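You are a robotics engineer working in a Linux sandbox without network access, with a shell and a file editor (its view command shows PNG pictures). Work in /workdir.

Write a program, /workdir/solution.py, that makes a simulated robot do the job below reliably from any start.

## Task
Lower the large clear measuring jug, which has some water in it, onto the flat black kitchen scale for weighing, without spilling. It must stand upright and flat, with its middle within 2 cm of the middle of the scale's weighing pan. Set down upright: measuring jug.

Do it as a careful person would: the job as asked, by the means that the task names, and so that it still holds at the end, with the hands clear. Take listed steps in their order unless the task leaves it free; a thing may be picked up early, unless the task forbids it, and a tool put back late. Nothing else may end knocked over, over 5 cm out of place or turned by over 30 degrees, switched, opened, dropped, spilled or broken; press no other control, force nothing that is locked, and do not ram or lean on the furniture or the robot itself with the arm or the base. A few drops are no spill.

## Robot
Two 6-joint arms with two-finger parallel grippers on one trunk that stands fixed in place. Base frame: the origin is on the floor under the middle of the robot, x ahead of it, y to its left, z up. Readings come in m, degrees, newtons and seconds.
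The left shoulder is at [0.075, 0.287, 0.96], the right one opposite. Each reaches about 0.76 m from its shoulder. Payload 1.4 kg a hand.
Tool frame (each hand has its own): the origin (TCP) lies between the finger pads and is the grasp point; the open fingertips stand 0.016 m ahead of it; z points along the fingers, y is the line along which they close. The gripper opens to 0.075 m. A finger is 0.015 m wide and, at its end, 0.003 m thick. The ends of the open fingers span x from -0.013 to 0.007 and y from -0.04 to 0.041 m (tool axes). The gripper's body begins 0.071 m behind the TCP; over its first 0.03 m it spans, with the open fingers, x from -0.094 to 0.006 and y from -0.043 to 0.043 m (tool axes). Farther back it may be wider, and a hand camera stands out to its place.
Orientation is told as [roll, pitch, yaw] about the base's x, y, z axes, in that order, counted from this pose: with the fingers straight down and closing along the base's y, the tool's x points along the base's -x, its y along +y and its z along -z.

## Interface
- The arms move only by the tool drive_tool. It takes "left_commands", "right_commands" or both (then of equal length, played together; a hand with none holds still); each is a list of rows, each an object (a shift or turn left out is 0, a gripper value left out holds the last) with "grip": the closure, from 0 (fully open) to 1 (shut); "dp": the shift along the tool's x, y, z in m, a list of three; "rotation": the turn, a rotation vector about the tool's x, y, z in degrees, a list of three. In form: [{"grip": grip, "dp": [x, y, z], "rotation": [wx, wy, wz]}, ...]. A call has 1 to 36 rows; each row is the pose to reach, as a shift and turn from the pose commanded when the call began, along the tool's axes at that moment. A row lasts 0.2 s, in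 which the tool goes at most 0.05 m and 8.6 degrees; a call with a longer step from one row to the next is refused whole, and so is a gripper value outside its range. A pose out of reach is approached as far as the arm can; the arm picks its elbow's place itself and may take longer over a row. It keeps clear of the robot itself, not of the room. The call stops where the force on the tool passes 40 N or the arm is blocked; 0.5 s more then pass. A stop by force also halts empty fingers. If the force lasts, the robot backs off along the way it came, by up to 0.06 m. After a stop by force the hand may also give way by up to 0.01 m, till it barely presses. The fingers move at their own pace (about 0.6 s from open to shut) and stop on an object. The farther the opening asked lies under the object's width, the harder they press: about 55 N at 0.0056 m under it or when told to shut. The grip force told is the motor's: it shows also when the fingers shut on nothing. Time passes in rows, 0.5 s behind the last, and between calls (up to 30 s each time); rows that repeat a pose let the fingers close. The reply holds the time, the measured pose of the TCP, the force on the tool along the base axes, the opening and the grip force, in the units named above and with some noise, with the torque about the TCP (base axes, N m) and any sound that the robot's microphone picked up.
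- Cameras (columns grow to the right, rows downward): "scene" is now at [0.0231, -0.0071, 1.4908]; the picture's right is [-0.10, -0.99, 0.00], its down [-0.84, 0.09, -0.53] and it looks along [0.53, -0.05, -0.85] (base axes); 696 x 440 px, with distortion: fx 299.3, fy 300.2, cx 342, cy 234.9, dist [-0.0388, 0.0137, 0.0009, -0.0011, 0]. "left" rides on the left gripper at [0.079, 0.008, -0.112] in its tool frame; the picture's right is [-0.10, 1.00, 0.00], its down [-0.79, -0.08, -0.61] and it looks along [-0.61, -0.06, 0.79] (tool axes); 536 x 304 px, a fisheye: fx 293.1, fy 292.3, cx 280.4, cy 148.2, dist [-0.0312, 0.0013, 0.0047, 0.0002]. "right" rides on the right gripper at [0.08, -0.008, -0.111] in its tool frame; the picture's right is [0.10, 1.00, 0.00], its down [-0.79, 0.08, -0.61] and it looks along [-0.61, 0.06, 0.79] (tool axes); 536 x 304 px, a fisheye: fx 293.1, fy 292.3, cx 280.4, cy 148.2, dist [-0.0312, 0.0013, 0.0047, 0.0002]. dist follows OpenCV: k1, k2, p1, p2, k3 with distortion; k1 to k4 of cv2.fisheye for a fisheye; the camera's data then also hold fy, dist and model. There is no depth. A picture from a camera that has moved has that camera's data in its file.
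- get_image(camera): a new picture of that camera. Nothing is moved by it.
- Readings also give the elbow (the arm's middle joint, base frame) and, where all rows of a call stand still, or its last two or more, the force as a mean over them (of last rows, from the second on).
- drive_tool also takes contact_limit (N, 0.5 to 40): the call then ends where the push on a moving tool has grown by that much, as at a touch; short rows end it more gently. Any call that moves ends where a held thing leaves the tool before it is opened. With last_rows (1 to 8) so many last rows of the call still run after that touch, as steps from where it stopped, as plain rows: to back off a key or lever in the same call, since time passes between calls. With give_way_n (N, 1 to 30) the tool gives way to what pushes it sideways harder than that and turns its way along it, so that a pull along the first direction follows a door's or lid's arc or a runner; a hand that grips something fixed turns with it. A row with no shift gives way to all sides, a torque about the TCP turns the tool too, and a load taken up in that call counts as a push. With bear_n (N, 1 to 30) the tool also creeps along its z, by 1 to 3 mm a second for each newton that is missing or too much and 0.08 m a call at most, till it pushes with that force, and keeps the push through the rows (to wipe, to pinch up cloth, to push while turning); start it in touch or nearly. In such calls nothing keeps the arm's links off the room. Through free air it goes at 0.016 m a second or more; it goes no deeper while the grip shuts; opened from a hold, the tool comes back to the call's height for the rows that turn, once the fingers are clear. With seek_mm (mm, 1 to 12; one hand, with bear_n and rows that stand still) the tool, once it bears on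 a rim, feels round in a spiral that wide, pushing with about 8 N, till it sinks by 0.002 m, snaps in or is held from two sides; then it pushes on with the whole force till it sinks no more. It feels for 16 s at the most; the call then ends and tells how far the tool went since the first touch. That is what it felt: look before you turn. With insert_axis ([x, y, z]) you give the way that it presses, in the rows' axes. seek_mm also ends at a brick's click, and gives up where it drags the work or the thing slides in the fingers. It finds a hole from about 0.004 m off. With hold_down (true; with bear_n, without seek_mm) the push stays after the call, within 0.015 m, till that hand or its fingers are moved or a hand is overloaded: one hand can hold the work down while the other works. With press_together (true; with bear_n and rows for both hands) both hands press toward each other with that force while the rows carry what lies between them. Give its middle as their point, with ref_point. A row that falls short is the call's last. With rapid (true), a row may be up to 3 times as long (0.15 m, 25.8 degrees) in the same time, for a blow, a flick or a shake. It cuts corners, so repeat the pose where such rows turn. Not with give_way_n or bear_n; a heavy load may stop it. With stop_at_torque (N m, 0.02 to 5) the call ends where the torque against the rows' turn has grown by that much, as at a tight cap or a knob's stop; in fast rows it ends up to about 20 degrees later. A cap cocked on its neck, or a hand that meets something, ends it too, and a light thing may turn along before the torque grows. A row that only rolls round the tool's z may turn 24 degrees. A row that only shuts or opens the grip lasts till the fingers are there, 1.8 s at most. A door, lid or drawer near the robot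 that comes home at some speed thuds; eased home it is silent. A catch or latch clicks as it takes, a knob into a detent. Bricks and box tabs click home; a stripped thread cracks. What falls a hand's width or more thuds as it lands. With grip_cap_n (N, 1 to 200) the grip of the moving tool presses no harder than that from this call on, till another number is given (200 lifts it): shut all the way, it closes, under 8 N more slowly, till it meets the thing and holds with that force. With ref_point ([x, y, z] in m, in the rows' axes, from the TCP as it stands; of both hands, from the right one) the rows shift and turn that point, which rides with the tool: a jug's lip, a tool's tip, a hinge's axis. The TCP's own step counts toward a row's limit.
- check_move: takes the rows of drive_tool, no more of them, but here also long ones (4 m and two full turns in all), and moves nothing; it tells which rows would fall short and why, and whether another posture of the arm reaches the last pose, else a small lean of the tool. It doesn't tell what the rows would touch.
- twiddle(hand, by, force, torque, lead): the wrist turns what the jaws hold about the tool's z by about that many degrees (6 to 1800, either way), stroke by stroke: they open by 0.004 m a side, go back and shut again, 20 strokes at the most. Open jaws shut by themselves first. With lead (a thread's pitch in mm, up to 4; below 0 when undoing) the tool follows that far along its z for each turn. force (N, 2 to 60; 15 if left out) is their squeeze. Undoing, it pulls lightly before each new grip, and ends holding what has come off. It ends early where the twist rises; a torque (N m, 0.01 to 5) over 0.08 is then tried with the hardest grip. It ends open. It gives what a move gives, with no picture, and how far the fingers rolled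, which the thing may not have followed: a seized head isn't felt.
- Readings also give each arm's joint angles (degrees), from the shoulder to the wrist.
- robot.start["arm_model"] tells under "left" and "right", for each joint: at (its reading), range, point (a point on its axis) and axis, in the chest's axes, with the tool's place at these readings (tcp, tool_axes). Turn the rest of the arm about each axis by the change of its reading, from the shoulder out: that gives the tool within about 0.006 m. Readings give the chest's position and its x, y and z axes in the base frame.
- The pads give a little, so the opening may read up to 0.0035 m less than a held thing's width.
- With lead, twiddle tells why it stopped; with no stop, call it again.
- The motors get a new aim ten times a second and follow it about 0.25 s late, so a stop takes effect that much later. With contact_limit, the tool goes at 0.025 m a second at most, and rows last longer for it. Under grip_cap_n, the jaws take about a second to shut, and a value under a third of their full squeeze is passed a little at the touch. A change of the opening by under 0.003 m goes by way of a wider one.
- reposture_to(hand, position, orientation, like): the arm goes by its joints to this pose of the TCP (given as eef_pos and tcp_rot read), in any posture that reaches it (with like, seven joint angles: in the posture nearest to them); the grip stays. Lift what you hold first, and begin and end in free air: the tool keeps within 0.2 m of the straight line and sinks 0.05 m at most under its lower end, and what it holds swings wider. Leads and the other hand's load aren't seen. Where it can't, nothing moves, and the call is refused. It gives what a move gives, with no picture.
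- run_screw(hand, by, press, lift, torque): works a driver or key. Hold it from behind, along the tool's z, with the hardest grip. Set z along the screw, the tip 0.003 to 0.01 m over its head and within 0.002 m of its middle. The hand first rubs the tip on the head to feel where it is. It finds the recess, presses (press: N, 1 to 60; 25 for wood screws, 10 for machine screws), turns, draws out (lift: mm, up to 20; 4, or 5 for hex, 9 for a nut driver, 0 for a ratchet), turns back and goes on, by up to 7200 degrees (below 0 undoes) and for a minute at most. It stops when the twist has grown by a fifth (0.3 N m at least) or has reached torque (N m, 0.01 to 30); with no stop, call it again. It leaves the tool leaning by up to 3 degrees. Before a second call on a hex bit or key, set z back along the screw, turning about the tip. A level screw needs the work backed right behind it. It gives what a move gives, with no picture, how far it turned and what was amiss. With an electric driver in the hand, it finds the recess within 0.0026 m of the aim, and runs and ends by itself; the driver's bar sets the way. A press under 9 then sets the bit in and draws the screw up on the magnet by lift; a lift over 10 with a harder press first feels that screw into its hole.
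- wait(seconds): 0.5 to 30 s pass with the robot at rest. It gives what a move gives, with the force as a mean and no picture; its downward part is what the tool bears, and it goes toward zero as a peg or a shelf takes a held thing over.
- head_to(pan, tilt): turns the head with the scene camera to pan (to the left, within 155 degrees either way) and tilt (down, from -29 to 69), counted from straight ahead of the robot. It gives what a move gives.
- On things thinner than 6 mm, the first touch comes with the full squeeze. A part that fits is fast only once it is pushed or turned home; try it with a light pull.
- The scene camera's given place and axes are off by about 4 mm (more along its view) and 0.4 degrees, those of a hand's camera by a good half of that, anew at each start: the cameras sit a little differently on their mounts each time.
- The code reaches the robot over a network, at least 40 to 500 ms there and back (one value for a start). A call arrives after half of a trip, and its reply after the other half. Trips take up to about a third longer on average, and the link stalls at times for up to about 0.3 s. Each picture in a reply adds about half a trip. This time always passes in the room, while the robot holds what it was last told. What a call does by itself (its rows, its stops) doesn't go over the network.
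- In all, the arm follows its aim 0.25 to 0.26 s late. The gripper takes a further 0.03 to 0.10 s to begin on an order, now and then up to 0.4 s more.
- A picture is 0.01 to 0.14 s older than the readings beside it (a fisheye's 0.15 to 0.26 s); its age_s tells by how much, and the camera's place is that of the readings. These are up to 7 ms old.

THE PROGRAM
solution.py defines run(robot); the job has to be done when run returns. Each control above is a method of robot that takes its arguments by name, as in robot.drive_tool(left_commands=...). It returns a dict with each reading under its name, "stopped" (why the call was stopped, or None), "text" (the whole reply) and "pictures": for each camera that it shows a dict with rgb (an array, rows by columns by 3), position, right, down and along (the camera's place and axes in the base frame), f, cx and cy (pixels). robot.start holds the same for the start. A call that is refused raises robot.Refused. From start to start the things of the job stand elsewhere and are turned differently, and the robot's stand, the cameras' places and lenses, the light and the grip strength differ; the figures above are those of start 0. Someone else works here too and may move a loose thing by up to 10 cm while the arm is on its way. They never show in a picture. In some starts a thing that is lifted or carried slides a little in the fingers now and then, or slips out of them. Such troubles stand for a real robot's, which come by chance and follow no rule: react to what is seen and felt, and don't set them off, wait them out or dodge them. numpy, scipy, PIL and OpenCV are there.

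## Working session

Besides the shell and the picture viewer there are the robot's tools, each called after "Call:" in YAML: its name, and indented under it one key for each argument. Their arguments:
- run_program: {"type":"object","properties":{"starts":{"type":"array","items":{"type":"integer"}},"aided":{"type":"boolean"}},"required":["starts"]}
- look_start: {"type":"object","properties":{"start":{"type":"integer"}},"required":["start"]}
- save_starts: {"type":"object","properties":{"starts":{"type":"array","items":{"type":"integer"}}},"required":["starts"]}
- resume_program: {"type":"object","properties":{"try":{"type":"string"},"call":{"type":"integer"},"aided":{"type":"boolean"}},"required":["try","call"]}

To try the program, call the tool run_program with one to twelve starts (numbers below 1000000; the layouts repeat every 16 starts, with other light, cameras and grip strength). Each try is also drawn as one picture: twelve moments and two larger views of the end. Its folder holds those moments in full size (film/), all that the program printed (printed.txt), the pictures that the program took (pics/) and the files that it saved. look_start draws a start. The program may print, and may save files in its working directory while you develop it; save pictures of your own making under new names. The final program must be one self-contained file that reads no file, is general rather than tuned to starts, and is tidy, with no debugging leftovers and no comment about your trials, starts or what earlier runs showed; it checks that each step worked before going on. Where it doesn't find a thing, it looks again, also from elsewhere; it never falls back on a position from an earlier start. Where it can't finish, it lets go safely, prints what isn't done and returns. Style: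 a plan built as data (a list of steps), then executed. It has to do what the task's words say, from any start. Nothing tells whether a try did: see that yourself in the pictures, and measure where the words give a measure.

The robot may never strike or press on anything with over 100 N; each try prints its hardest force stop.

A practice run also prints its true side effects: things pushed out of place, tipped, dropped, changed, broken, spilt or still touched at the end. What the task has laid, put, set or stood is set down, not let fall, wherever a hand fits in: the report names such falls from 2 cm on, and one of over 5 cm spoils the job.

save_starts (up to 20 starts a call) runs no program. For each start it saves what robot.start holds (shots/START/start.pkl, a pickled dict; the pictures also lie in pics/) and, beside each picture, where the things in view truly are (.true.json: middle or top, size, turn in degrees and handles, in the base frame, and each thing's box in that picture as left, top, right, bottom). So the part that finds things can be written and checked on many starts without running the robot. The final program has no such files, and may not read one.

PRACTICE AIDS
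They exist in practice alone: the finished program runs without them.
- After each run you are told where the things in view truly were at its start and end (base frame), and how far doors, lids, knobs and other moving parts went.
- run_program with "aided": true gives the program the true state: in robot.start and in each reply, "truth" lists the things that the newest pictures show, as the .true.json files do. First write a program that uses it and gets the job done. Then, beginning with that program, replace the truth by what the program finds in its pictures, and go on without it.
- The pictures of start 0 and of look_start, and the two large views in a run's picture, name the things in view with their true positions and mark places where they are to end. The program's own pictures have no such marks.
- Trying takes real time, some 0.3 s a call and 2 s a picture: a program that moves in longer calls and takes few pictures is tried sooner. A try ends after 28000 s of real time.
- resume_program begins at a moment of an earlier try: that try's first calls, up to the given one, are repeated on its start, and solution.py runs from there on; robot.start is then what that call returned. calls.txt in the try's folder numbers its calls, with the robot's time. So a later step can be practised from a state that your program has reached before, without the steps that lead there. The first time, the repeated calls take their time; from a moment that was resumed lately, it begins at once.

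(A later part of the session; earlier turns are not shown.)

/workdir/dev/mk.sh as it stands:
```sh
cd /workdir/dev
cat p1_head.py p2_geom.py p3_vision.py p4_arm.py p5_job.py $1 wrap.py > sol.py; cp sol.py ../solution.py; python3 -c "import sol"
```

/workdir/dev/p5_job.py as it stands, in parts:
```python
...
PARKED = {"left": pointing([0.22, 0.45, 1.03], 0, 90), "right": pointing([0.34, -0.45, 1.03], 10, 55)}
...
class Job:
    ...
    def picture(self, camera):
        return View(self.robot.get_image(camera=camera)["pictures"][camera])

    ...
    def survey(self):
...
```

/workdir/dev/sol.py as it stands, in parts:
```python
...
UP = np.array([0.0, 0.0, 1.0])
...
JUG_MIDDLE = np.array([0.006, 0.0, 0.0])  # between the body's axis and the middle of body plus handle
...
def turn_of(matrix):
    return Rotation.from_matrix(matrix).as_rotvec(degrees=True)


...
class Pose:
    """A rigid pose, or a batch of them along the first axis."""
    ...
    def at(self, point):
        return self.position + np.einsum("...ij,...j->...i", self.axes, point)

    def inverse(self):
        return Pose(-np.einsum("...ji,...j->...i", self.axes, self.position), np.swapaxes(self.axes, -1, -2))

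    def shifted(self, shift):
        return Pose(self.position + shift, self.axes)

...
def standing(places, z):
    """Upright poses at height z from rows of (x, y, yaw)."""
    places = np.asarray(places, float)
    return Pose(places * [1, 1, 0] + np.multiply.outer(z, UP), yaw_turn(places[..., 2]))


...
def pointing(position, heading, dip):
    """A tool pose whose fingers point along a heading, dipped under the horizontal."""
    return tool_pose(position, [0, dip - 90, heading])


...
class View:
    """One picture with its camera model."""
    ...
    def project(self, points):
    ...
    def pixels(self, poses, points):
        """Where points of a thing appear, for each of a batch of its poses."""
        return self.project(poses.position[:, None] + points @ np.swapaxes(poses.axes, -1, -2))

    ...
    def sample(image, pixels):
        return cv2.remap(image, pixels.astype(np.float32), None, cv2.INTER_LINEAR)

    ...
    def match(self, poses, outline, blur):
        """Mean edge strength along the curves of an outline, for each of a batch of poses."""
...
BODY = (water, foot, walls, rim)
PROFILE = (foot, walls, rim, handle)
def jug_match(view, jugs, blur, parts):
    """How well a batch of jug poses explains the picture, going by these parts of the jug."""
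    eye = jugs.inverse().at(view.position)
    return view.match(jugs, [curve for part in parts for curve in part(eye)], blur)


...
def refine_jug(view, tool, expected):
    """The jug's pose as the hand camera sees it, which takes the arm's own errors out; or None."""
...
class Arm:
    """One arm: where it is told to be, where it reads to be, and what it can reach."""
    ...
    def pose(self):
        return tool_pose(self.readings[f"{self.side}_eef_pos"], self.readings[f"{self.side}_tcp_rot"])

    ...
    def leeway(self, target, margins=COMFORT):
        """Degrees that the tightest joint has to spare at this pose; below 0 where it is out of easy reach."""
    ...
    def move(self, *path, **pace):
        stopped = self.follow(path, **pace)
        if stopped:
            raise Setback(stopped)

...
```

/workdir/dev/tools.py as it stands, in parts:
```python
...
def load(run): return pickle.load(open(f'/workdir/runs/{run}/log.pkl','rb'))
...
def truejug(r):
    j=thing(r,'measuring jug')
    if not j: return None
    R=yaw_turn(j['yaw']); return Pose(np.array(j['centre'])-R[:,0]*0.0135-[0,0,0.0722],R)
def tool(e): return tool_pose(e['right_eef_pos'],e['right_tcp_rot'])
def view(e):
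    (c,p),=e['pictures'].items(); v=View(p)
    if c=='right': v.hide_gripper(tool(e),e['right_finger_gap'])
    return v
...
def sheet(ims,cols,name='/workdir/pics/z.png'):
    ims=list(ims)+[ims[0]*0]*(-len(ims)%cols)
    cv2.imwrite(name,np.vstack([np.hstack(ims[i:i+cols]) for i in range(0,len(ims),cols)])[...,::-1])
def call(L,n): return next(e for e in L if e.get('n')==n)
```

```bash
cd /workdir/dev; cat > tr.py <<'E'
import sys,re
run=sys.argv[1]; a=int(sys.argv[2]) if len(sys.argv)>2 else 0; b=int(sys.argv[3]) if len(sys.argv)>3 else 9999
n=0
for l in open(f'/workdir/runs/{run}/trace.txt'):
    m=re.match(r'\s+(\d+) ',l)
    if m: n=int(m.group(1))
    if a<=n<=b and 'get_image' not in l:
        l=re.sub(r'(\d\.\d{3})\d+',r'\1',l).replace(', ',' ').replace('0.','.').replace('; the commanded pose is now the measured one','')
        l=re.sub(r'(\d)\.(\d\b)',lambda m:m.group(0),l)
        print(l.strip()[:200])
E
sed -i "s/.replace('0.','.')//" tr.py; python3 tr.py 009_start13 18; echo; python3 tr.py 009_start1 25; echo;  python3 tr.py 009_start6 25
```

```text
# find_scale [ 0.588  0.077 -0.439 ] 1.879 [89.617 53.061]
# find_jug [   0.569   -0.280 -135.361] 1.344 1.084
# leeway 11.559
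== grip_handle
19 r 33.8 [0.455 -0.390 0.879] [-0.4 -55.9 44.7] F [-2.3 3.4 1.0] g 0.075 0.0 ([0.554 -0.283 0.852] -136.0 0)
# find_jug [   0.568   -0.280 -135.215] 1.398 1.279
# refine tcp err [-0.002 -0.013  0.003] rot [ 1.383 -0.675 -1.281] 1.134 0.78
22 r 37.7 [0.487 -0.354 0.882] [-3.2 -63.3 48.8] F [0.0 -1.1 1.6] g 0.075 0.0 ([0.554 -0.283 0.852] -136.0 0)
# refine tcp err [-0.004 -0.000 -0.002] rot [ 1.013 -0.886 -0.320] 0.828 1.091
24 r 39.8 [0.486 -0.354 0.881] [-3.0 -63.4 48.4] F [0.8 -1.5 1.8] g 0.05 0.1 ([0.554 -0.283 0.852] -136.0 0)
25 r 42.4 [0.514 -0.314 0.877] [0.2 -63.8 46.1] F [2.2 -2.0 0.7] g 0.05 0.1 ([0.554 -0.283 0.852] -136.0 0)
26 r 43.5 [0.514 -0.315 0.877] [-0.2 -63.6 46.2] F [-2.7 1.0 -0.7] g 0.05 0.1 ([0.554 -0.283 0.852] -136.0 0)
27 r 44.7 [0.518 -0.317 0.879] [-1.1 -63.8 46.9] F [-2.7 1.6 1.1] g 0.05 0.0 ([0.554 -0.283 0.852] -136.0 0)
28 r 45.9 [0.517 -0.317 0.878] [-1.3 -63.5 47.2] F [-1.0 -1.0 0.8] g 0.05 0.0 ([0.554 -0.283 0.852] -136.0 0)
# grip at [0.074 0.000 0.104]
31 r 48.8 [0.517 -0.318 0.878] [-1.9 -63.4 47.6] F [-0.7 0.2 -0.3] g 0.020 5.5 ([0.553 -0.282 0.852] -138.0 0)
32 r 49.9 [0.517 -0.319 0.878] [-1.8 -63.4 47.5] F [-3.3 2.5 0.7] g 0.020 52.9 ([0.553 -0.282 0.852] -138.0 0)
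== lift
35 r 52.7 [0.510 -0.318 0.885] [2.4 -61.2 43.4] F [-0.2 0.0 -5.4] g 0.020 53.1 ([0.544 -0.283 0.856] -138.0 3)
36 r 54.4 [0.506 -0.317 0.890] [5.8 -60.0 39.4] F [-1.3 1.0 -8.8] g 0.020 53.5 ([0.539 -0.283 0.86] -139.0 5)
37 r 56.2 [0.514 -0.320 0.903] [1.9 -61.7 43.1] F [1.4 -0.3 -6.2] g 0.020 53.0 ([0.549 -0.284 0.874] -139.0 3)
38 r 57.6 [0.517 -0.318 0.908] [0.6 -63.0 45.3] F [-1.3 0.6 -7.1] g 0.020 53.0 ([0.551 -0.281 0.88] -138.0 2)
== carry
41 r 60.2 [0.540 -0.271 0.951] [-18.2 -68.3 65.3] F [3.5 -2.1 0.3] g 0.0 41.0 ([0.559 -0.257 0.852] -140.0 0)
42 r 61.2 [0.540 -0.271 0.950] [-18.0 -68.2 65.0] F [0.1 0.3 0.1] g 0.0 41.2 ([0.559 -0.257 0.852] -140.0 0) stopped in row 1 (right hand): the held thing left the tool
SETBACK stopped in row 1 (right hand): the held thing left the tool

25 r 37.7 [0.440 -0.144 0.907] [-11.1 -68.3 84.3] F [-0.9 -1.1 1.1] g 0.05 0.0 ([0.461 -0.085 0.852] -108.0 0)
26 r 38.8 [0.440 -0.144 0.903] [-10.4 -67.9 83.4] F [-3.6 -0.5 1.3] g 0.05 0.0 ([0.461 -0.085 0.852] -108.0 0)
# grip at [ 0.074 -0.001  0.104]
29 r 41.1 [0.441 -0.144 0.901] [-10.2 -67.9 83.3] F [-1.1 0.0 0.6] g 0.021 8.0 ([0.462 -0.085 0.852] -107.0 0)
30 r 42.6 [0.441 -0.143 0.902] [-10.0 -67.8 83.2] F [-1.6 -1.4 0.2] g 0.020 56.6 ([0.462 -0.085 0.853] -107.0 0)
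== lift
33 r 45.0 [0.434 -0.148 0.908] [-3.8 -65.9 76.4] F [0.0 0.9 -4.6] g 0.020 56.8 ([0.453 -0.09 0.856] -107.0 3)
34 r 46.6 [0.434 -0.148 0.917] [-1.2 -65.2 73.6] F [-1.0 0.5 -7.8] g 0.020 56.7 ([0.452 -0.092 0.864] -108.0 5)
35 r 48.1 [0.439 -0.147 0.928] [-6.5 -66.5 78.7] F [0.5 0.3 -6.8] g 0.020 56.5 ([0.459 -0.09 0.875] -108.0 2)
36 r 49.4 [0.441 -0.144 0.936] [-9.4 -67.8 82.0] F [4.6 0.1 -6.0] g 0.020 56.4 ([0.461 -0.09 0.881] -108.0 5)
== carry
39 r 51.6 [0.461 -0.109 0.943] [-12.2 -69.0 85.1] F [-3.3 -1.3 -4.2] g 0.020 56.7 ([0.483 -0.058 0.885] -109.0 7)
40 r 53.3 [0.482 -0.076 0.932] [-9.6 -67.3 81.4] F [-4.7 -2.0 -4.1] g 0.020 55.8 ([0.503 -0.027 0.873] -110.0 9)
43 r 55.9 [0.518 -0.037 0.949] [-19.7 -68.9 89.6] F [-2.8 -0.4 -0.2] g 0.021 59.3 ([0.541 -0.001 0.869] -113.0 19)
44 r 57.6 [0.537 -0.015 0.955] [-14.9 -68.4 83.2] F [-6.6 -6.8 2.2] g 0.021 59.4 ([0.557 0.009 0.873] -115.0 28)
47 r 59.9 [0.568 0.030 0.954] [-24.0 -68.9 90.9] F [-4.7 -6.0 3.0] g 0.021 58.6 ([0.592 0.054 0.873] -118.0 27)
48 r 61.6 [0.592 0.056 0.954] [-18.4 -69.2 84.1] F [-4.9 -10.4 4.5] g 0.021 59.0 ([0.616 0.078 0.873] -119.0 27)
51 r 63.7 [0.592 0.06 0.954] [-17.9 -68.9 83.5] F [-5.0 -10.5 6.3] g 0.021 59.4 ([0.616 0.08 0.873] -119.0 28)
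SETBACK the arm does not follow

25 r 44.3 [0.548 -0.085 0.886] [2.6 -63.9 70.5] F [-6.3 -1.3 0.6] g 0.050 0.1 ([0.571 -0.031 0.852] -107.0 0)
26 r 45.6 [0.552 -0.084 0.888] [1.6 -63.7 70.8] F [-4.3 -0.5 0.2] g 0.050 0.0 ([0.571 -0.031 0.852] -107.0 0)
# grip at [ 0.074 -0.001  0.102]
29 r 49.5 [0.553 -0.084 0.888] [1.6 -63.8 70.8] F [-3.1 -1.1 0.5] g 0.020 5.7 ([0.571 -0.03 0.852] -108.0 0)
30 r 50.8 [0.552 -0.084 0.888] [1.6 -63.8 70.8] F [-5.7 -0.9 0.8] g 0.020 46.8 ([0.571 -0.03 0.852] -108.0 0)
== lift
33 r 54.1 [0.551 -0.086 0.892] [4.1 -62.2 68.2] F [0.8 -0.2 -5.2] g 0.020 47.0 ([0.569 -0.032 0.854] -108.0 2)
34 r 56.0 [0.545 -0.088 0.897] [8.0 -60.4 64.1] F [1.1 -0.2 -7.0] g 0.020 46.9 ([0.561 -0.036 0.857] -109.0 5)
35 r 57.9 [0.549 -0.088 0.907] [6.3 -60.9 65.4] F [-0.3 0.5 -7.2] g 0.020 47.0 ([0.566 -0.036 0.867] -109.0 4)
36 r 59.6 [0.555 -0.085 0.921] [1.7 -63.2 69.6] F [4.1 0.4 -5.5] g 0.020 47.1 ([0.574 -0.032 0.882] -109.0 1)
== carry
39 r 62.9 [0.555 -0.040 0.923] [1.4 -63.6 66.5] F [3.7 -0.5 -5.4] g 0.020 47.2 ([0.577 0.011 0.885] -113.0 1)
40 r 65.0 [0.559 0.0 0.920] [0.3 -62.4 60.5] F [-9.6 -3.6 -4.5] g 0.020 46.8 ([0.587 0.048 0.88] -119.0 2)
43 r 68.2 [0.572 0.047 0.918] [-1.7 -62.5 55.9] F [-9.1 -5.6 -4.6] g 0.020 47.1 ([0.606 0.09 0.878] -126.0 3)
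44 r 70.1 [0.58 0.092 0.917] [-2.0 -63.0 50.5] F [-6.0 -4.0 -4.6] g 0.020 47.3 ([0.618 0.132 0.876] -131.0 3)
47 r 73.2 [0.589 0.138 0.917] [-1.8 -63.1 44.0] F [-11.6 -9.0 -6.1] g 0.020 46.5 ([0.631 0.175 0.876] -138.0 2)
SETBACK the arm does not follow
```

```bash
cd /workdir/dev; ls ../runs/009_start13 ../runs/009_start13/film; cat > /tmp/a.py <<'E'
import sys; sys.path.insert(0,'/workdir/dev')
from tools import *
L=load('009_start13')
for n in (38,41,42): print(call(L,n)['text'][:1500].replace('\n',' | ')[:900]); print([ (np.round(r['dp'],3).tolist()) for r in call(L,n)['kw']['right_commands']])
ims=[]
for run,ns in (('009_start13',(30,33,39,43)),('009_start1',(28,31,37,41)),('009_start6',(28,31,37,45))):
    L=load(run)
    for n in ns:
        c=call(L,n)['pictures']['right']['rgb'][::-1,::-1][84:304,150:370].astype(float)
        ims.append(cv2.resize(((c-100)*1.8+128).clip(0,255).astype('u1'),None,fx=1.8,fy=1.8,interpolation=cv2.INTER_CUBIC))
sheet(ims,4)
E
python3 /tmp/a.py
```

```text
../runs/009_start13:
calls.txt
film
film.png
log.pkl
pics
printed.txt
solution.py
trace.txt

../runs/009_start13/film:
00_0s.png
01_5s.png
02_10s.png
03_13s.png
04_27s.png
05_32s.png
06_40s.png
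07_46s.png
08_51s.png
09_56s.png
10_62s.png
11_62s.png
time: 57.6 | left_eef_pos: [0.2205, 0.4513, 1.0303] | left_tcp_rot: [0.5, -0.1, 0.0] | left_wrist_force: [-0.8, -0.9, -1.1] | left_wrist_torque: [0.07, -0.02, 0.01] | left_finger_gap: 0.075 | left_grip_force: 0.0 | left_joint angles: [-36.3, -3.3, 0.0, 96.3, 86.6, 90.3, -36.3] | left_elbow: [0.064, 0.3029, 1.2241] | right_eef_pos: [0.517, -0.318, 0.9087] | right_tcp_rot: [0.6, -63.0, 45.3] | right_wrist_force: [-1.3, 0.6, -7.1] | right_wrist_torque: [-0.27, 0.25, -0.05] | right_finger_gap: 0.0203 | right_grip_force: 53.0 | right_joint angles: [-16.7, 21.5, 0.0, 112.6, 3.8, 37.7, -40.9] | right_elbow: [0.1719, -0.334, 1.206] | right joints allow a turn about the tool's z of: [160.0, -70.0] | chest position: [0.0001, 0.0, 0.96] | chest axes: [[1.0, 0.0, -0.0001], [0.0, 1.0, 0.0], [0.0001, 0.0, 1.0]] | head pan, tilt: [-3.0, 51.0]
[[-0.004, -0.0, 0.0], [-0.008, -0.001, 0.0], [-0.008, -0.001, 0.0]]
time: 60.2 | left_eef_pos: [0.2205, 0.4514, 1.0303] | left_tcp_rot: [0.5, -0.1, 0.0] | left_wrist_force: [-0.8, -1.1, 0.8] | left_wrist_torque: [0.04, 0.0, 0.03] | left_finger_gap: 0.075 | left_grip_force: 0.1 | left_joint angles: [-36.3, -3.3, 0.0, 96.3, 86.6, 90.3, -36.3] | left_elbow: [0.064, 0.3029, 1.2241] | right_eef_pos: [0.5407, -0.2715, 0.9513] | right_tcp_rot: [-18.2, -68.3, 65.3] | right_wrist_force: [3.5, -2.1, 0.3] | right_wrist_torque: [-0.05, 0.05, 0.03] | right_finger_gap: 0.0 | right_grip_force: 41.0 | right_joint angles: [-10.2, 18.0, 0.0, 114.1, -8.2, 39.0, -34.6] | right_elbow: [0.16, -0.318, 1.211] | right joints allow a turn about the tool's z of: [150.0, -80.0] | chest position: [-0.0, 0.0, 0.96] | chest axes: [[1.0, 0.0, 0.0], [0.0, 1.0, 0.0], [0.0, 0.0, 1.0]] | head pan, tilt: [-3.0, 51.0]
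[[-0.005, 0.006, 0.008], [-0.01, 0.013, 0.017], [-0.015, 0.019, 0.025], [-0.02, 0.026, 0.033], [-0.02, 0.026, 0.033]]
time: 61.2 | left_eef_pos: [0.2207, 0.4515, 1.0303] | left_tcp_rot: [0.6, -0.2, 0.0] | left_wrist_force: [-0.2, -1.0, -0.7] | left_wrist_torque: [-0.01, -0.03, 0.0] | left_finger_gap: 0.075 | left_grip_force: 0.0 | left_joint angles: [-36.3, -3.3, 0.0, 96.3, 86.5, 90.4, -36.3] | left_elbow: [0.064, 0.3029, 1.2241] | right_eef_pos: [0.5408, -0.2716, 0.9508] | right_tcp_rot: [-18.0, -68.2, 65.0] | right_wrist_force: [0.1, 0.3, 0.1] | right_wrist_torque: [-0.02, 0.03, -0.05] | right_finger_gap: 0.0 | right_grip_force: 41.2 | right_joint angles: [-10.2, 18.0, 0.0, 114.1, -8.1, 39.2, -34.6] | right_elbow: [0.16, -0.318, 1.211] | right joints allow a turn about the tool's z of: [150.0, -80.0] | chest position: [-0.0, 0.0, 0.96] | chest axes: [[1.0, 0.0, 0.0], [0.0, 1.0, 0.0], [0.0, 0.0, 1.0]] | head pan, tilt: [-3.0, 51.0] | stopped in row 1 (right hand): the held thing left the tool; the comm
[[0.004, 0.007, 0.006], [0.008, 0.014, 0.012], [0.012, 0.022, 0.017], [0.015, 0.029, 0.023], [0.019, 0.036, 0.029], [0.023, 0.043, 0.035], [0.023, 0.043, 0.035]]
```

View /workdir/pics/z.png

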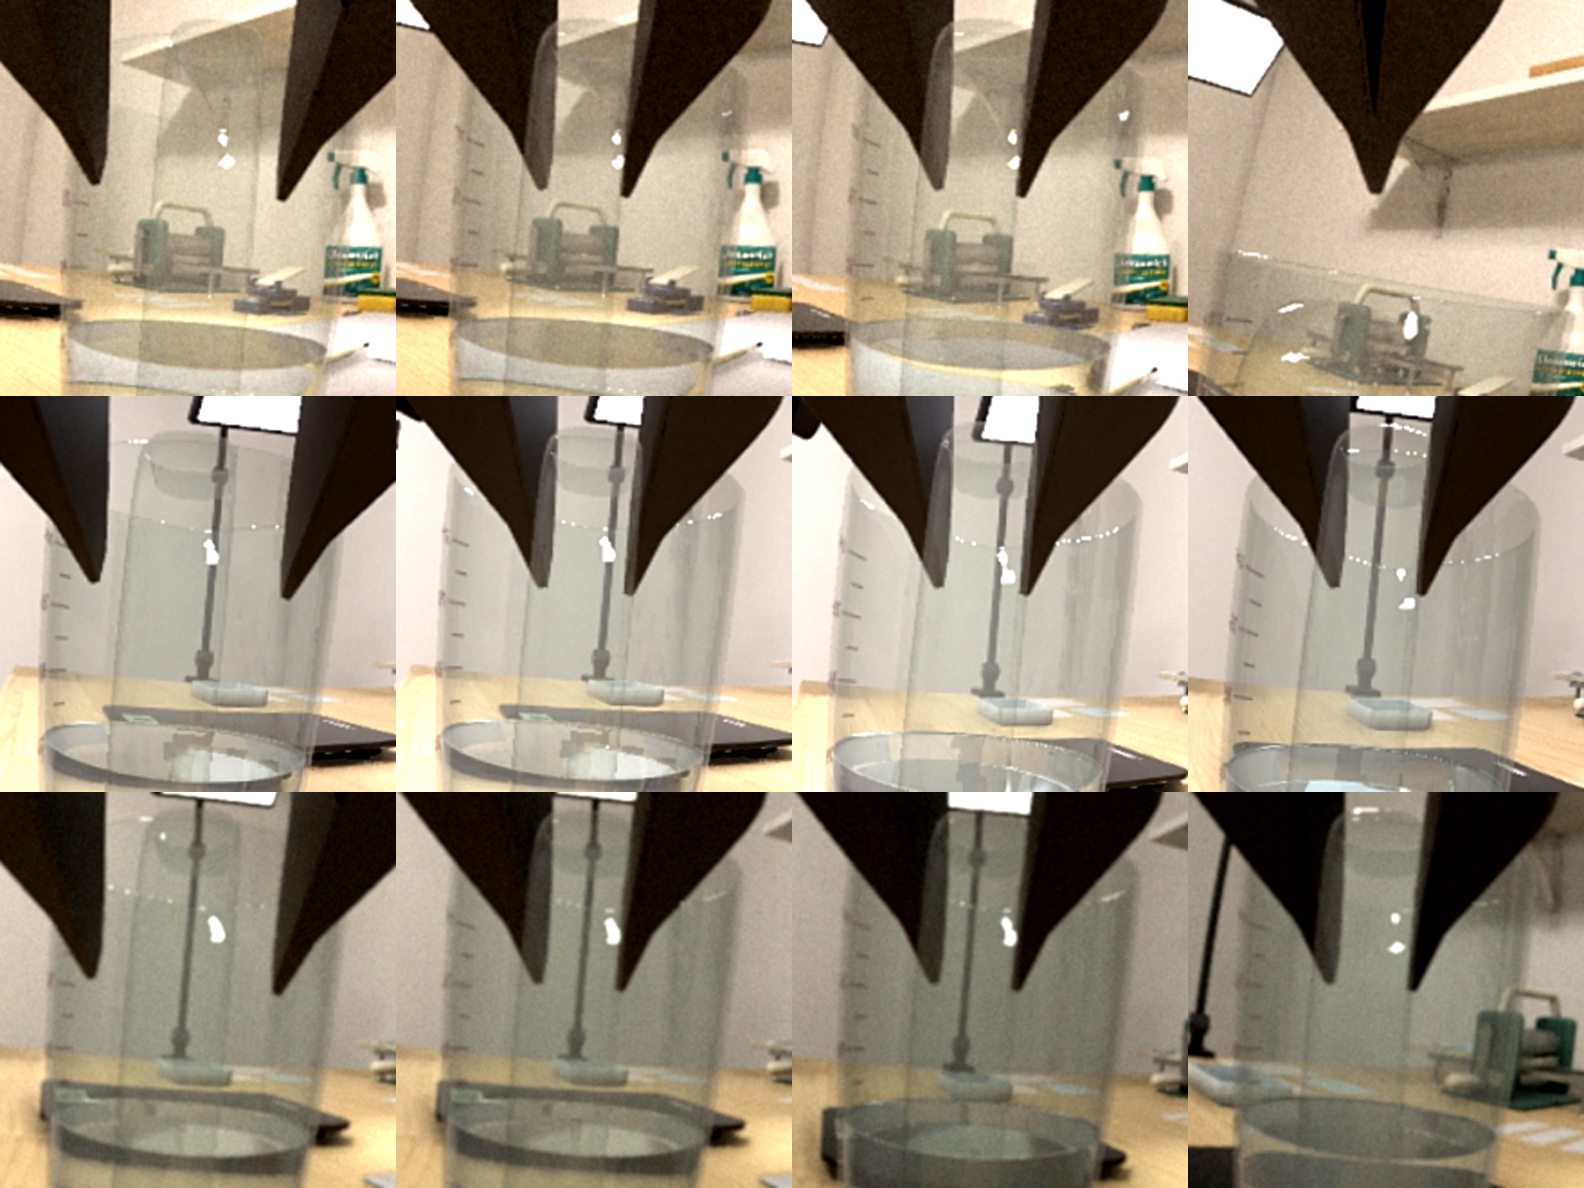

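```bash
cd /workdir/dev; sed -n 38,44p ../runs/009_start13/calls.txt | cut -c1-150; python3 - <<'E'
from tools import *
L=load('009_start13'); rows=call(L,41)['kw']['right_commands']
open('/workdir/solution.py','w').write(f'''
def run(robot):
    r=robot.drive_tool(right_commands={rows!r})
    print(r["text"].split("head pan")[1], [t for t in r["truth"] if "jug" in t["name"] or "water" in t["name"]], list(r))
    robot.get_image(camera="scene")
''')
E
```

```text
38 57.6 s drive_tool
39 57.8 s get_image
40 58.2 s get_image
41 60.2 s drive_tool
42 61.2 s drive_tool
43 61.4 s get_image
44 61.8 s get_image
```

Call:
resume_program:
  try: "009_start13"
  call: 40
  aided: true

```text
start 13: the program ran to its end; ended at 61 s after 2 calls; force stops 0; side effects: jug is still touched; picture: runs/010_start13/film.png
truly, at the start (base frame, m): measuring jug middle [0.586, -0.301, 0.852], turned -90.0 degrees; kitchen scale pan top [0.598, 0.08, 0.798], turned -90.0 degrees; kitchen scale tare button middle [0.494, 0.025, 0.799], slid to -0.0 (shut 0.0, open 0.002); kitchen scale middle [0.58, 0.08, 0.789], turned -90.0 degrees
truly, at the end (base frame, m): measuring jug middle [0.555, -0.253, 0.868], turned -136.0 degrees; kitchen scale pan top [0.598, 0.08, 0.798], turned -90.0 degrees; wax pick middle [0.737, -0.237, 0.79], turned 99.0 degrees; paper star middle [0.758, -0.378, 0.786], turned -75.0 degrees; kitchen scale tare button middle [0.494, 0.025, 0.799], slid to -0.0 (shut 0.0, open 0.002); feathery paper snowflake middle [0.787, -0.432, 0.786], turned -72.0 degrees; christmas card middle [0.828, -0.312, 0.786], turned -103.0 degrees; card front middle [0.829, -0.313, 0.788], turned to -0.0 degrees (shut 0.0, open 172.0); ribbon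 bow middle [0.834, -0.252, 0.789], turned to -4.5 degrees (shut -9.0, open 60.0); ribbon bow middle [0.838, -0.283, 0.792], turned to 0.0 degrees (shut -4.0, open 60.0); paper star middle [0.825, -0.445, 0.786], turned -70.0 degrees; tweezer grip middle [0.836, -0.446, 0.796], turned to -0.0 degrees (shut 0.0, open 4.0); tweezers middle [0.838, -0.439, 0.791], turned -99.0 degrees; kitchen scale middle [0.58, 0.08, 0.789], turned -90.0 degrees; nozzle cap middle [0.878, -0.397, 0.811], turned -10.0 degrees; glue bottle middle [0.88, -0.469, 0.811], turned 0.0 degrees
truly, parts that move: kitchen scale tare button slides from 0 (shut) to 2 (open) mm: -0 at the start, -0 to -0 on the way, -0 at the end; tweezer grip turns from 0 (shut) to 4 (open) degrees: -0 at the start, -0 to -0 on the way, -0 at the end; card front turns from 0 (shut) to 172 (open) degrees: -0 at the start, -0 to -0 on the way, -0 at the end; ribbon bow turns from -4 (shut) to 60 (open) degrees: 0 at the start, 0 to 0 on the way, 0 at the end; ribbon bow turns from -4 (shut) to 60 (open) degrees: 0 at the start, 0 to 0 on the way, 0 at the end; ribbon bow turns from -9 (shut) to 60 (open) degrees: -4.5 at the start, -4.5 to -4.5 on the way, -4.5 at the end
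, tilt: [-3.0, 51.0] [{'name': 'measuring jug', 'centre': [0.555, -0.253, 0.868], 'size': [0.173, 0.12, 0.145], 'yaw': -136.0, 'tilt': 18, 'foot_top_z': [0.771, 0.965], 'handles': [[0.501, -0.304, 0.9]]}] ['stopped', 'text', 'time', 'left_eef_pos', 'left_tcp_rot', 'left_wrist_force', 'left_wrist_torque', 'left_finger_gap', 'left_grip_force', 'left_joint angles', 'left_elbow', 'right_eef_pos', 'right_tcp_rot', 'right_wrist_force', 'right_wrist_torque', 'right_finger_gap', 'right_grip_force', 'right_joint angles', 'right_elbow', "right joints allow a turn about the tool's z of", 'chest position', 'chest axes', 'head pan, tilt', 'truth', 'pictures']
```

```bash
cd /workdir/dev; sh mk.sh; cat > t9.py <<'E'
from tools import *
class R: start=pickle.load(open('../shots/0/start.pkl','rb'))
arm=Arm(R,'right'); m=arm.model
print(m['point'].round(3).tolist(),m['tcp'],m['at'])
print(np.linalg.norm(np.diff(np.vstack([m['point'],m['tcp']]),axis=0),axis=1))
for pan in ((0.698,0.13),(0.648,0.18),(0.648,0.13),(0.598,0.13)):
  for dip in (0,10,20,30):
    row=[]
    for h in range(-30,50,10):
        G=pointing([0.094,0.004,0.11],90,dip)
        j=standing([*pan,h-90],.815)@Pose(-JUG_MIDDLE)
        row.append(f'{arm.leeway(j@G,0):4.0f}/{arm.leeway((j@G).shifted(0.03*UP),0):<4.0f}')
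    print(pan,dip,*row)
print('pick: leeway at heading 0, dip 15')
for y in np.arange(0.05,-0.42,-0.075):
    print(f'{y:6.2f}',*[f'{min(arm.leeway(standing([x,y,-90],.78)@pointing([0.094,b,0.11],90,15)) for b in (0,-0.06)):4.0f}' for x in np.arange(0.40,0.77,0.03)])
E
python3 t9.py
```

```text
[[0.06, -0.3, -0.041], [0.077, -0.311, 0.0], [0.077, -0.311, 0.0], [0.1, -0.326, 0.263], [0.307, -0.463, 0.304], [0.34, -0.486, 0.231], [0.307, -0.464, 0.195]] [ 0.2636 -0.4654  0.064 ] [-33.5    5.95   0.    88.29  85.36  90.5  -33.24]
[0.0455 0.     0.264  0.2522 0.0839 0.053  0.1381]
(0.698, 0.13) 0  -90/-90    23/19     39/39     46/46     46/46     42/41     26/24    -90/-90 
(0.698, 0.13) 10  -90/-90   -90/-90    27/18     37/31     36/32     26/17    -90/-90   -90/-90 
(0.698, 0.13) 20  -90/-90   -90/-90   -90/-90   -90/-90   -90/-90   -90/-90   -90/-90   -90/-90 
(0.698, 0.13) 30  -90/-90   -90/-90   -90/-90   -90/-90   -90/-90   -90/-90   -90/-90   -90/-90 
(0.648, 0.18) 0  -90/-90    20/20     32/32     45/45     50/53     49/52     46/45     29/26  
(0.648, 0.18) 10  -90/-90   -90/-90    32/25     43/40     46/43     43/40     33/27    -90/-90 
(0.648, 0.18) 20  -90/-90   -90/-90   -90/-90   -90/-90    17/-90   -90/-90   -90/-90   -90/-90 
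(0.648, 0.18) 30  -90/-90   -90/-90   -90/-90   -90/-90   -90/-90   -90/-90   -90/-90   -90/-90 
(0.648, 0.13) 0   11/11     23/23     36/36     46/49     45/49     47/51     50/54     48/50  
(0.648, 0.13) 10  -90/-90    26/26     38/38     51/51     60/62     58/59     54/51     40/36  
(0.648, 0.13) 20  -90/-90    18/-90    42/37     50/45     51/46     47/42     35/28    -90/-90 
(0.648, 0.13) 30  -90/-90   -90/-90   -90/-90   -90/-90   -90/-90   -90/-90   -90/-90   -90/-90 
(0.598, 0.13) 0    7/7      19/19     32/32     38/42     37/42     38/42     40/44     44/48  
(0.598, 0.13) 10   12/12     22/22     34/34     47/47     57/60     56/61     58/63     62/64  
(0.598, 0.13) 20  -90/-90    29/29     39/39     50/50     62/62     68/66     64/61     55/51  
(0.598, 0.13) 30  -90/-90    28/-90    45/41     55/49     56/51     53/47     45/38     28/-90 
pick: leeway at heading 0, dip 15
  0.05    7   11   15   19   22   23   25   27   30   33   36   23  -90
 -0.02    3    7   12   12   13   15   17   20   23   26   30   34   24
 -0.10   -9   -4    1    6    7    9   12   15   18   21   25   30   34
 -0.17  -90  -90   -5    2    4    6    9   12   16   19   23   27   32
 -0.25  -90  -90   -4    2    5    7    9   12   16   19   23   28   32
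 -0.33   -7   -3    2    7    8   10   12   15   18   22   26   30   34
 -0.40    6   10   14   14   15   16   18   21   24   27   31   35   21
```

```bash
cd /workdir/dev; python3 - <<'E'
from tools import *
L=load('009_start13')
a=call(L,44)['pictures']['scene']['rgb'][150:330,380:600]
L=load('009_start1')
b=call(L,27)['pictures']['scene']['rgb'][170:350,300:520]
f=cv2.imread('../runs/009_start1/film/07_42s.png' if 0 else sorted(glob.glob('../runs/009_start1/film/*'))[7])[...,::-1]; print(f.shape)
top=np.hstack([cv2.resize(x,None,fx=3.4,fy=3.4,interpolation=cv2.INTER_CUBIC) for x in (a,b)])
top=(255*(top/255.)**0.6).astype('u1')
f=cv2.resize(f,(top.shape[1],int(f.shape[0]*top.shape[1]/f.shape[1])),interpolation=cv2.INTER_CUBIC)
cv2.imwrite('../pics/z.png',np.vstack([top,f])[...,::-1])
E
```

```text
(400, 640, 3)
```

View /workdir/pics/z.png

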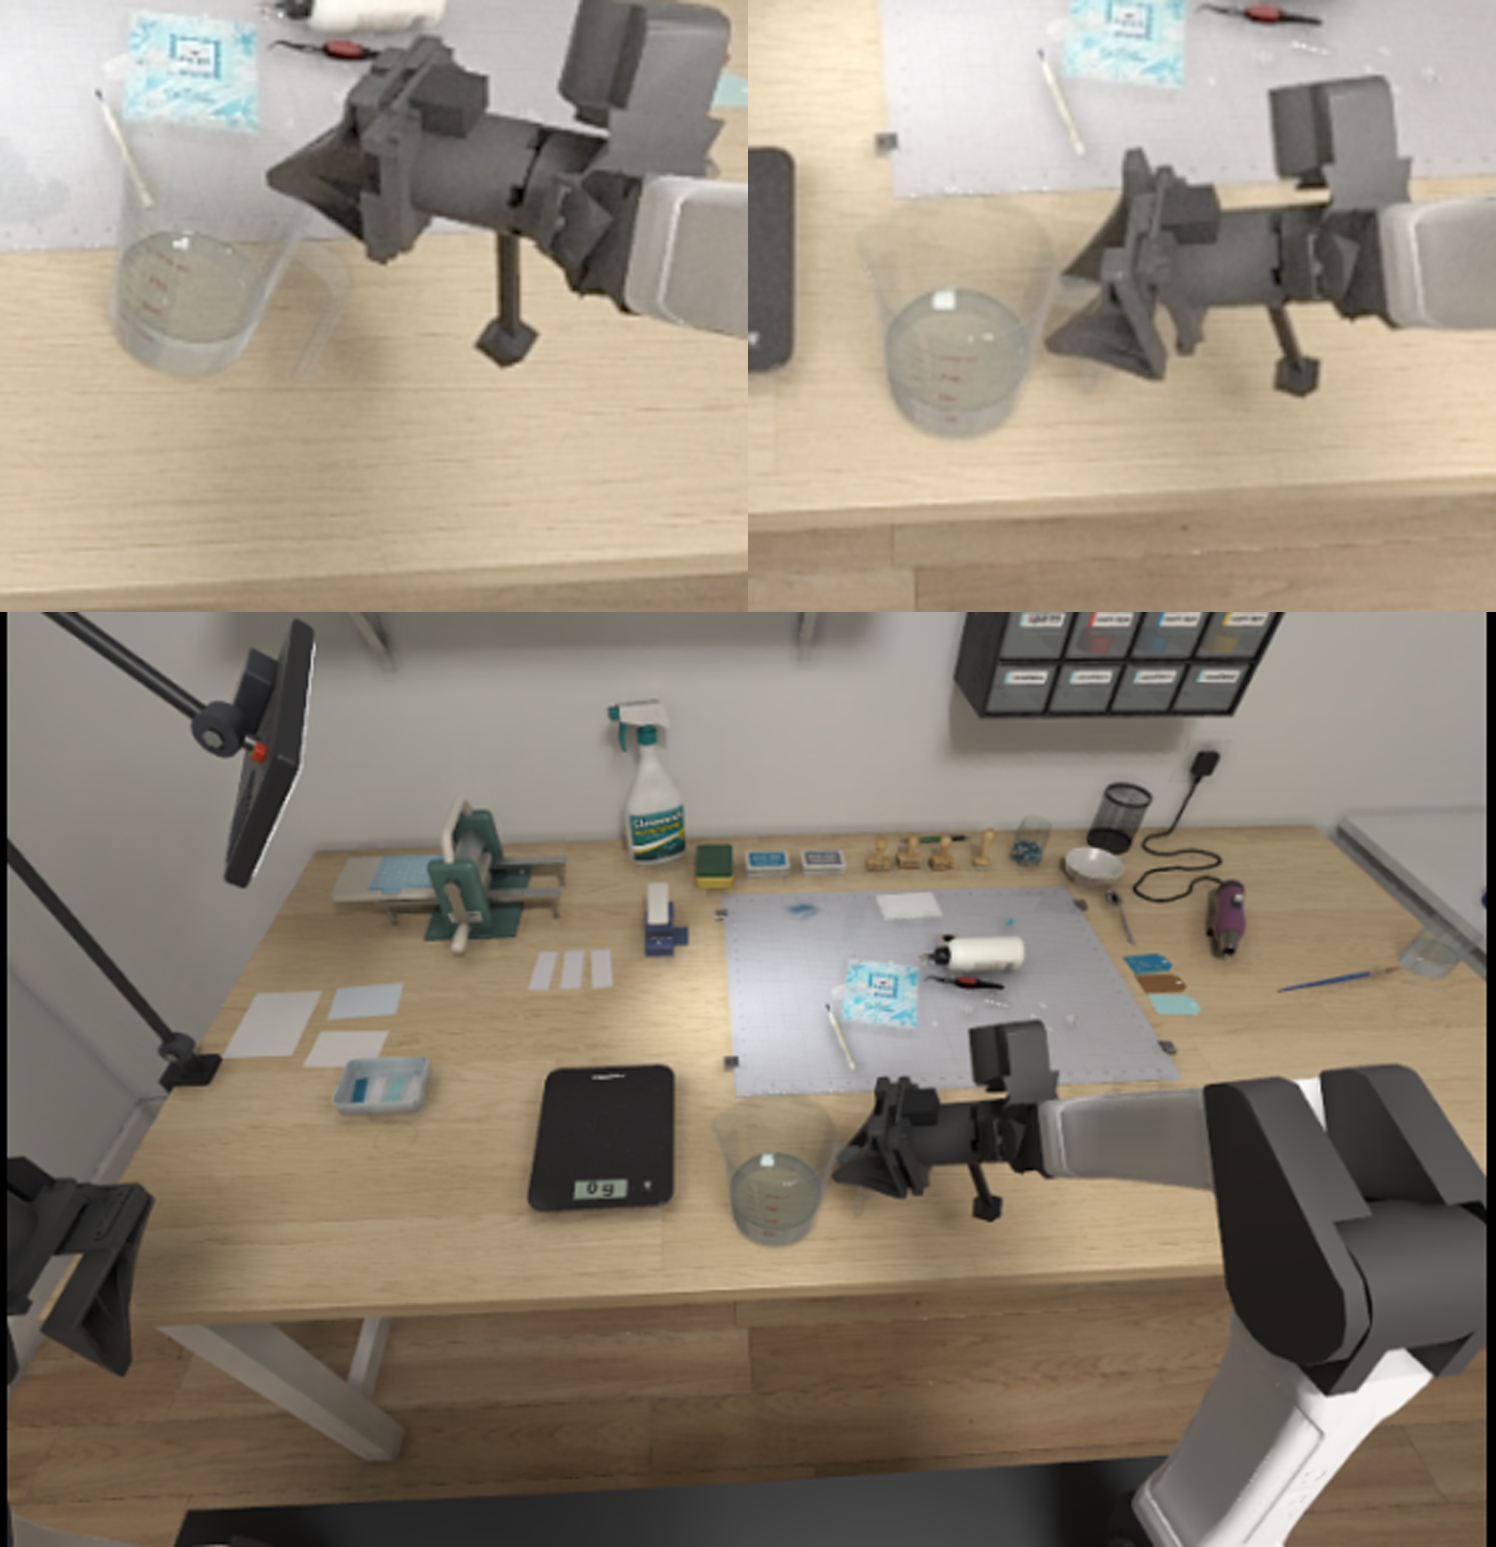

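```bash
cd /workdir/dev; python3 - <<'E'
from tools import *
L=load('009_start1')
e=[e for e in L if e['call']=='get_image' and 'right' in e['pictures']][2]
v=View(e['pictures']['right']); T=tool(e); g=e['right_finger_gap']; print(g)
ims=[]
k=7000
zs=np.arange(-0.075,0.03,1/k); xs=np.arange(-0.085,0.025,1/k)
for sgn in (1,-1):
    P=np.stack(np.broadcast_arrays(xs[:,None],sgn*g/2,zs[None]),-1)
    im=v.sample(v.rgb,v.project(T.at(P))); im=(255*(im/200).clip(0,1)**0.55).astype('u1').copy()
    for z in np.arange(-0.07,0.03,0.01):
        for x in np.arange(-0.08,0.025,0.01):
            cv2.circle(im,(int((z-zs[0])*k),int((x-xs[0])*k)),4 if abs(x)+abs(z)<1e-6 else 1,(255,0,0),-1)
    ims.append(im)
sheet(ims,2)
E
```

```text
0.0749
```

View /workdir/pics/z.png

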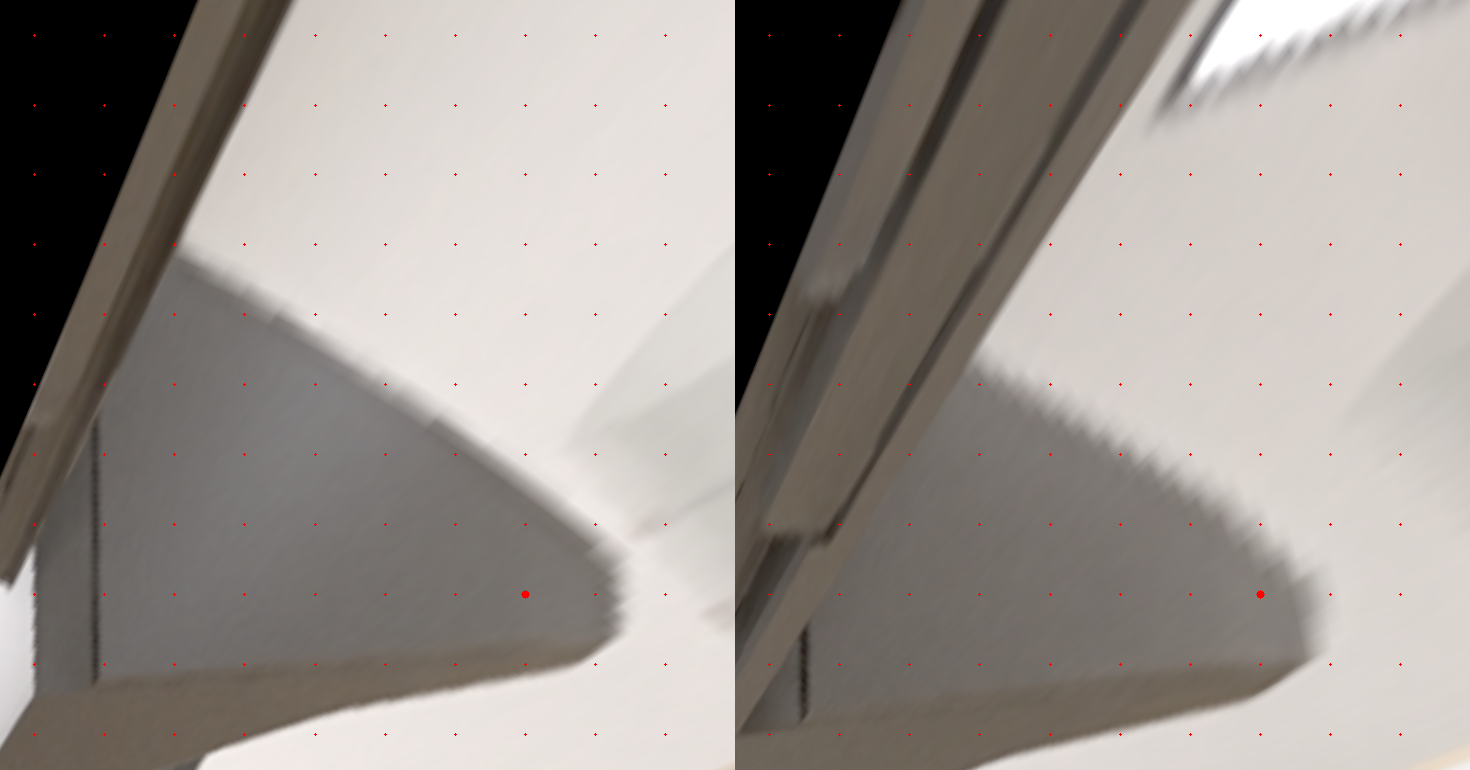

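```bash
cd /workdir/dev; cat > e4.py <<'E'

def run(robot):
    job=Job(robot); arm=job.arm
    left=Arm(robot,'left')
    left.move(PARKED['left']); arm.move(PARKED['right']); robot.head_to(pan=-3,tilt=51)
    job.survey()
    arm.move(pointing([0.50,-0.20,1.03],0,0))
    left.move(pointing([0.38,-0.03,0.99],-80,50),rest=2)
    job.picture('left'); job.picture('scene')
    left.move(PARKED['left'])
    for dip in (34,25,12):
        for back in (0.09,0.05):
            arm.move(job.jug@pointing([0.097,-back,0.10],90,dip),speed=0.1,rest=2)
            job.picture('right')
    job.picture('scene')
    for z in np.arange(0.094,0.05,-0.006):
        t=job.jug@pointing([0.097,-0.05,z],90,12)
        arm.move(t,speed=0.03,rest=2)
        print('z',round(z,3),(arm.pose.position-t.position).round(4),arm.readings['right_tcp_rot'],arm.readings['right_wrist_force'],arm.readings['right_wrist_torque'])
        if arm.readings['right_wrist_force'][2]>8: break
    job.picture('right')
    arm.move(t.shifted(0.06*UP))
E
sh mk.sh e4.py
```

```text
(no output)
```

Call:
run_program:
  starts: [9]
  aided: true

```text
start 9: the program ran to its end; ended at 40 s after 29 calls; force stops 0; side effects: none; picture: runs/011_start9/film.png
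truly, at the start (base frame, m): measuring jug middle [0.623, -0.13, 0.852], turned -90.0 degrees; kitchen scale pan top [0.648, 0.18, 0.798], turned -90.0 degrees; kitchen scale tare button middle [0.544, 0.125, 0.799], slid to -0.0 (shut 0.0, open 0.002)
truly, at the end (base frame, m): measuring jug middle [0.623, -0.13, 0.852], turned -90.0 degrees; kitchen scale pan top [0.648, 0.18, 0.798], turned -90.0 degrees; wax pick middle [0.787, -0.137, 0.79], turned 99.0 degrees; christmas card middle [0.878, -0.212, 0.786], turned -103.0 degrees; card front middle [0.879, -0.212, 0.788], turned to -0.0 degrees (shut 0.0, open 172.0); pick cap middle [0.841, -0.379, 0.791], turned 69.0 degrees; ribbon bow middle [0.888, -0.183, 0.792], turned to 0.0 degrees (shut -4.0, open 60.0); ribbon bow middle [0.884, -0.152, 0.789], turned to -4.5 degrees (shut -9.0, open 60.0); tweezer grip middle [0.886, -0.346, 0.796], turned to -0.0 degrees (shut 0.0, open 4.0); tweezers middle [0.888, -0.339, 0.791], turned -99.0 degrees; kitchen scale tare button middle [0.544, 0.125, 0.799], slid to -0.0 (shut 0.0, open 0.002); nozzle cap middle [0.928, -0.296, 0.811], turned -10.0 degrees; glue bottle middle [0.93, -0.369, 0.811], turned 0.0 degrees; kitchen scale middle [0.63, 0.18, 0.789], turned -90.0 degrees; chipboard square middle [0.982, -0.34, 0.798], turned -93.0 degrees
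truly, parts that move: kitchen scale tare button slides from 0 (shut) to 2 (open) mm: -0 at the start, -0 to -0 on the way, -0 at the end; card front turns from 0 (shut) to 172 (open) degrees: -0 at the start, -0 to -0 on the way, -0 at the end; ribbon bow turns from -4 (shut) to 60 (open) degrees: 0 at the start, 0 to 0 on the way, 0 at the end; ribbon bow turns from -9 (shut) to 60 (open) degrees: -4.5 at the start, -4.5 to -4.5 on the way, -4.5 at the end; tweezer grip turns from 0 (shut) to 4 (open) degrees: -0 at the start, -0 to -0 on the way, -0 at the end
z 0.094 [-0.002   0.0012  0.0006] [1.1, -77.9, -1.7] [-3.5, -0.7, 2.5] [0.02, 0.05, -0.05]
z 0.088 [-0.0019  0.0012  0.0011] [0.9, -77.8, -1.5] [-2.4, -0.1, 2.3] [0.05, 0.07, -0.05]
z 0.082 [-0.0023  0.0013  0.001 ] [0.8, -77.7, -1.4] [-2.6, -0.3, 2.1] [0.02, 0.08, -0.05]
z 0.076 [-0.002   0.0011  0.0036] [1.1, -77.9, -1.7] [-2.5, -0.8, 3.9] [0.0, 0.19, -0.05]
z 0.07 [-0.0018  0.001   0.0092] [1.1, -78.0, -1.7] [-7.2, -0.7, 10.4] [0.01, 1.75, -0.01]
```

```bash
cd /workdir/dev; python3 - <<'E'
from tools import *
sol.note=lambda *a,**k:None
L=load('011_start9')
ims=[]
ex=truejug(call(L,4))
for e in L:
    if e['call']=='get_image':
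        (c,p),=e['pictures'].items()
        if c=='scene': continue
        im=p['rgb'].copy()
        if c=='right':
            v=view(e); j=refine_jug(v,tool(e),ex)
            if j is not None:
                J=Pose(j.position[None],j.axes[None]); eye=J.inverse().at(v.position)
                for f in BODY+(handle,):
                    for cu in f(eye):
                        for q in v.pixels(J,cu.points)[0]: cv2.circle(im,tuple(np.round(q).astype(int)),0,(255,0,0),-1)
                print(e['n'],tool(e).position,(1000*(ex.at(j.inverse().at(tool(e).position))-tool(e).position)).round(1),turn_of(ex.axes@j.axes.T).round(1),np.round([jug_match(v,J,1.2,[p])[0] for p in PROFILE],2),'cam',eye[0])
        else: im=(255*(im/255)**0.6).astype('u1')
        ims.append(im[::-1,::-1])
sheet(ims,3)
E
```

```text
11 [ 0.5334 -0.2123  0.8819] [-1.2 -6.2 -9.2] [0.3 2.5 0.3] [1.39 1.15 0.27 1.55] cam [ 0.1099 -0.2282  0.0942]
13 [ 0.573  -0.2131  0.8831] [ -2.8  -6.9 -10.9] [ 0.6  1.3 -0.2] [1.35 0.7  0.22 1.39] cam [ 0.1092 -0.1905  0.0905]
15 [ 0.5341 -0.2149  0.8753] [ -0.   -9.1 -11.5] [0.7 2.5 0.3] [1.32 1.24 0.1  1.53] cam [ 0.1147 -0.225   0.0666]
17 [ 0.5729 -0.2139  0.883 ] [ 1.6 -7.3 -9.3] [0.1 3.2 1. ] [0.58 0.79 0.18 1.33] cam [ 0.1139 -0.1843  0.0751]
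19 [ 0.5362 -0.2148  0.8817] [  1.9  -7.7 -12.7] [0.  2.2 0.1] [0.73 1.05 0.13 1.44] cam [ 0.1127 -0.2132  0.039 ]
21 [ 0.5718 -0.2135  0.8839] [  4.5  -7.  -11.2] [-0.5  2.6  1.8] [0.56 0.96 0.19 1.33] cam [ 0.1148 -0.174   0.0424]
28 [ 0.572  -0.2138  0.8592] [  2.7  -5.3 -12.6] [ 0.   1.  -1.1] [1.62 0.83 0.   1.09] cam [ 0.1065 -0.1754  0.0143]
```

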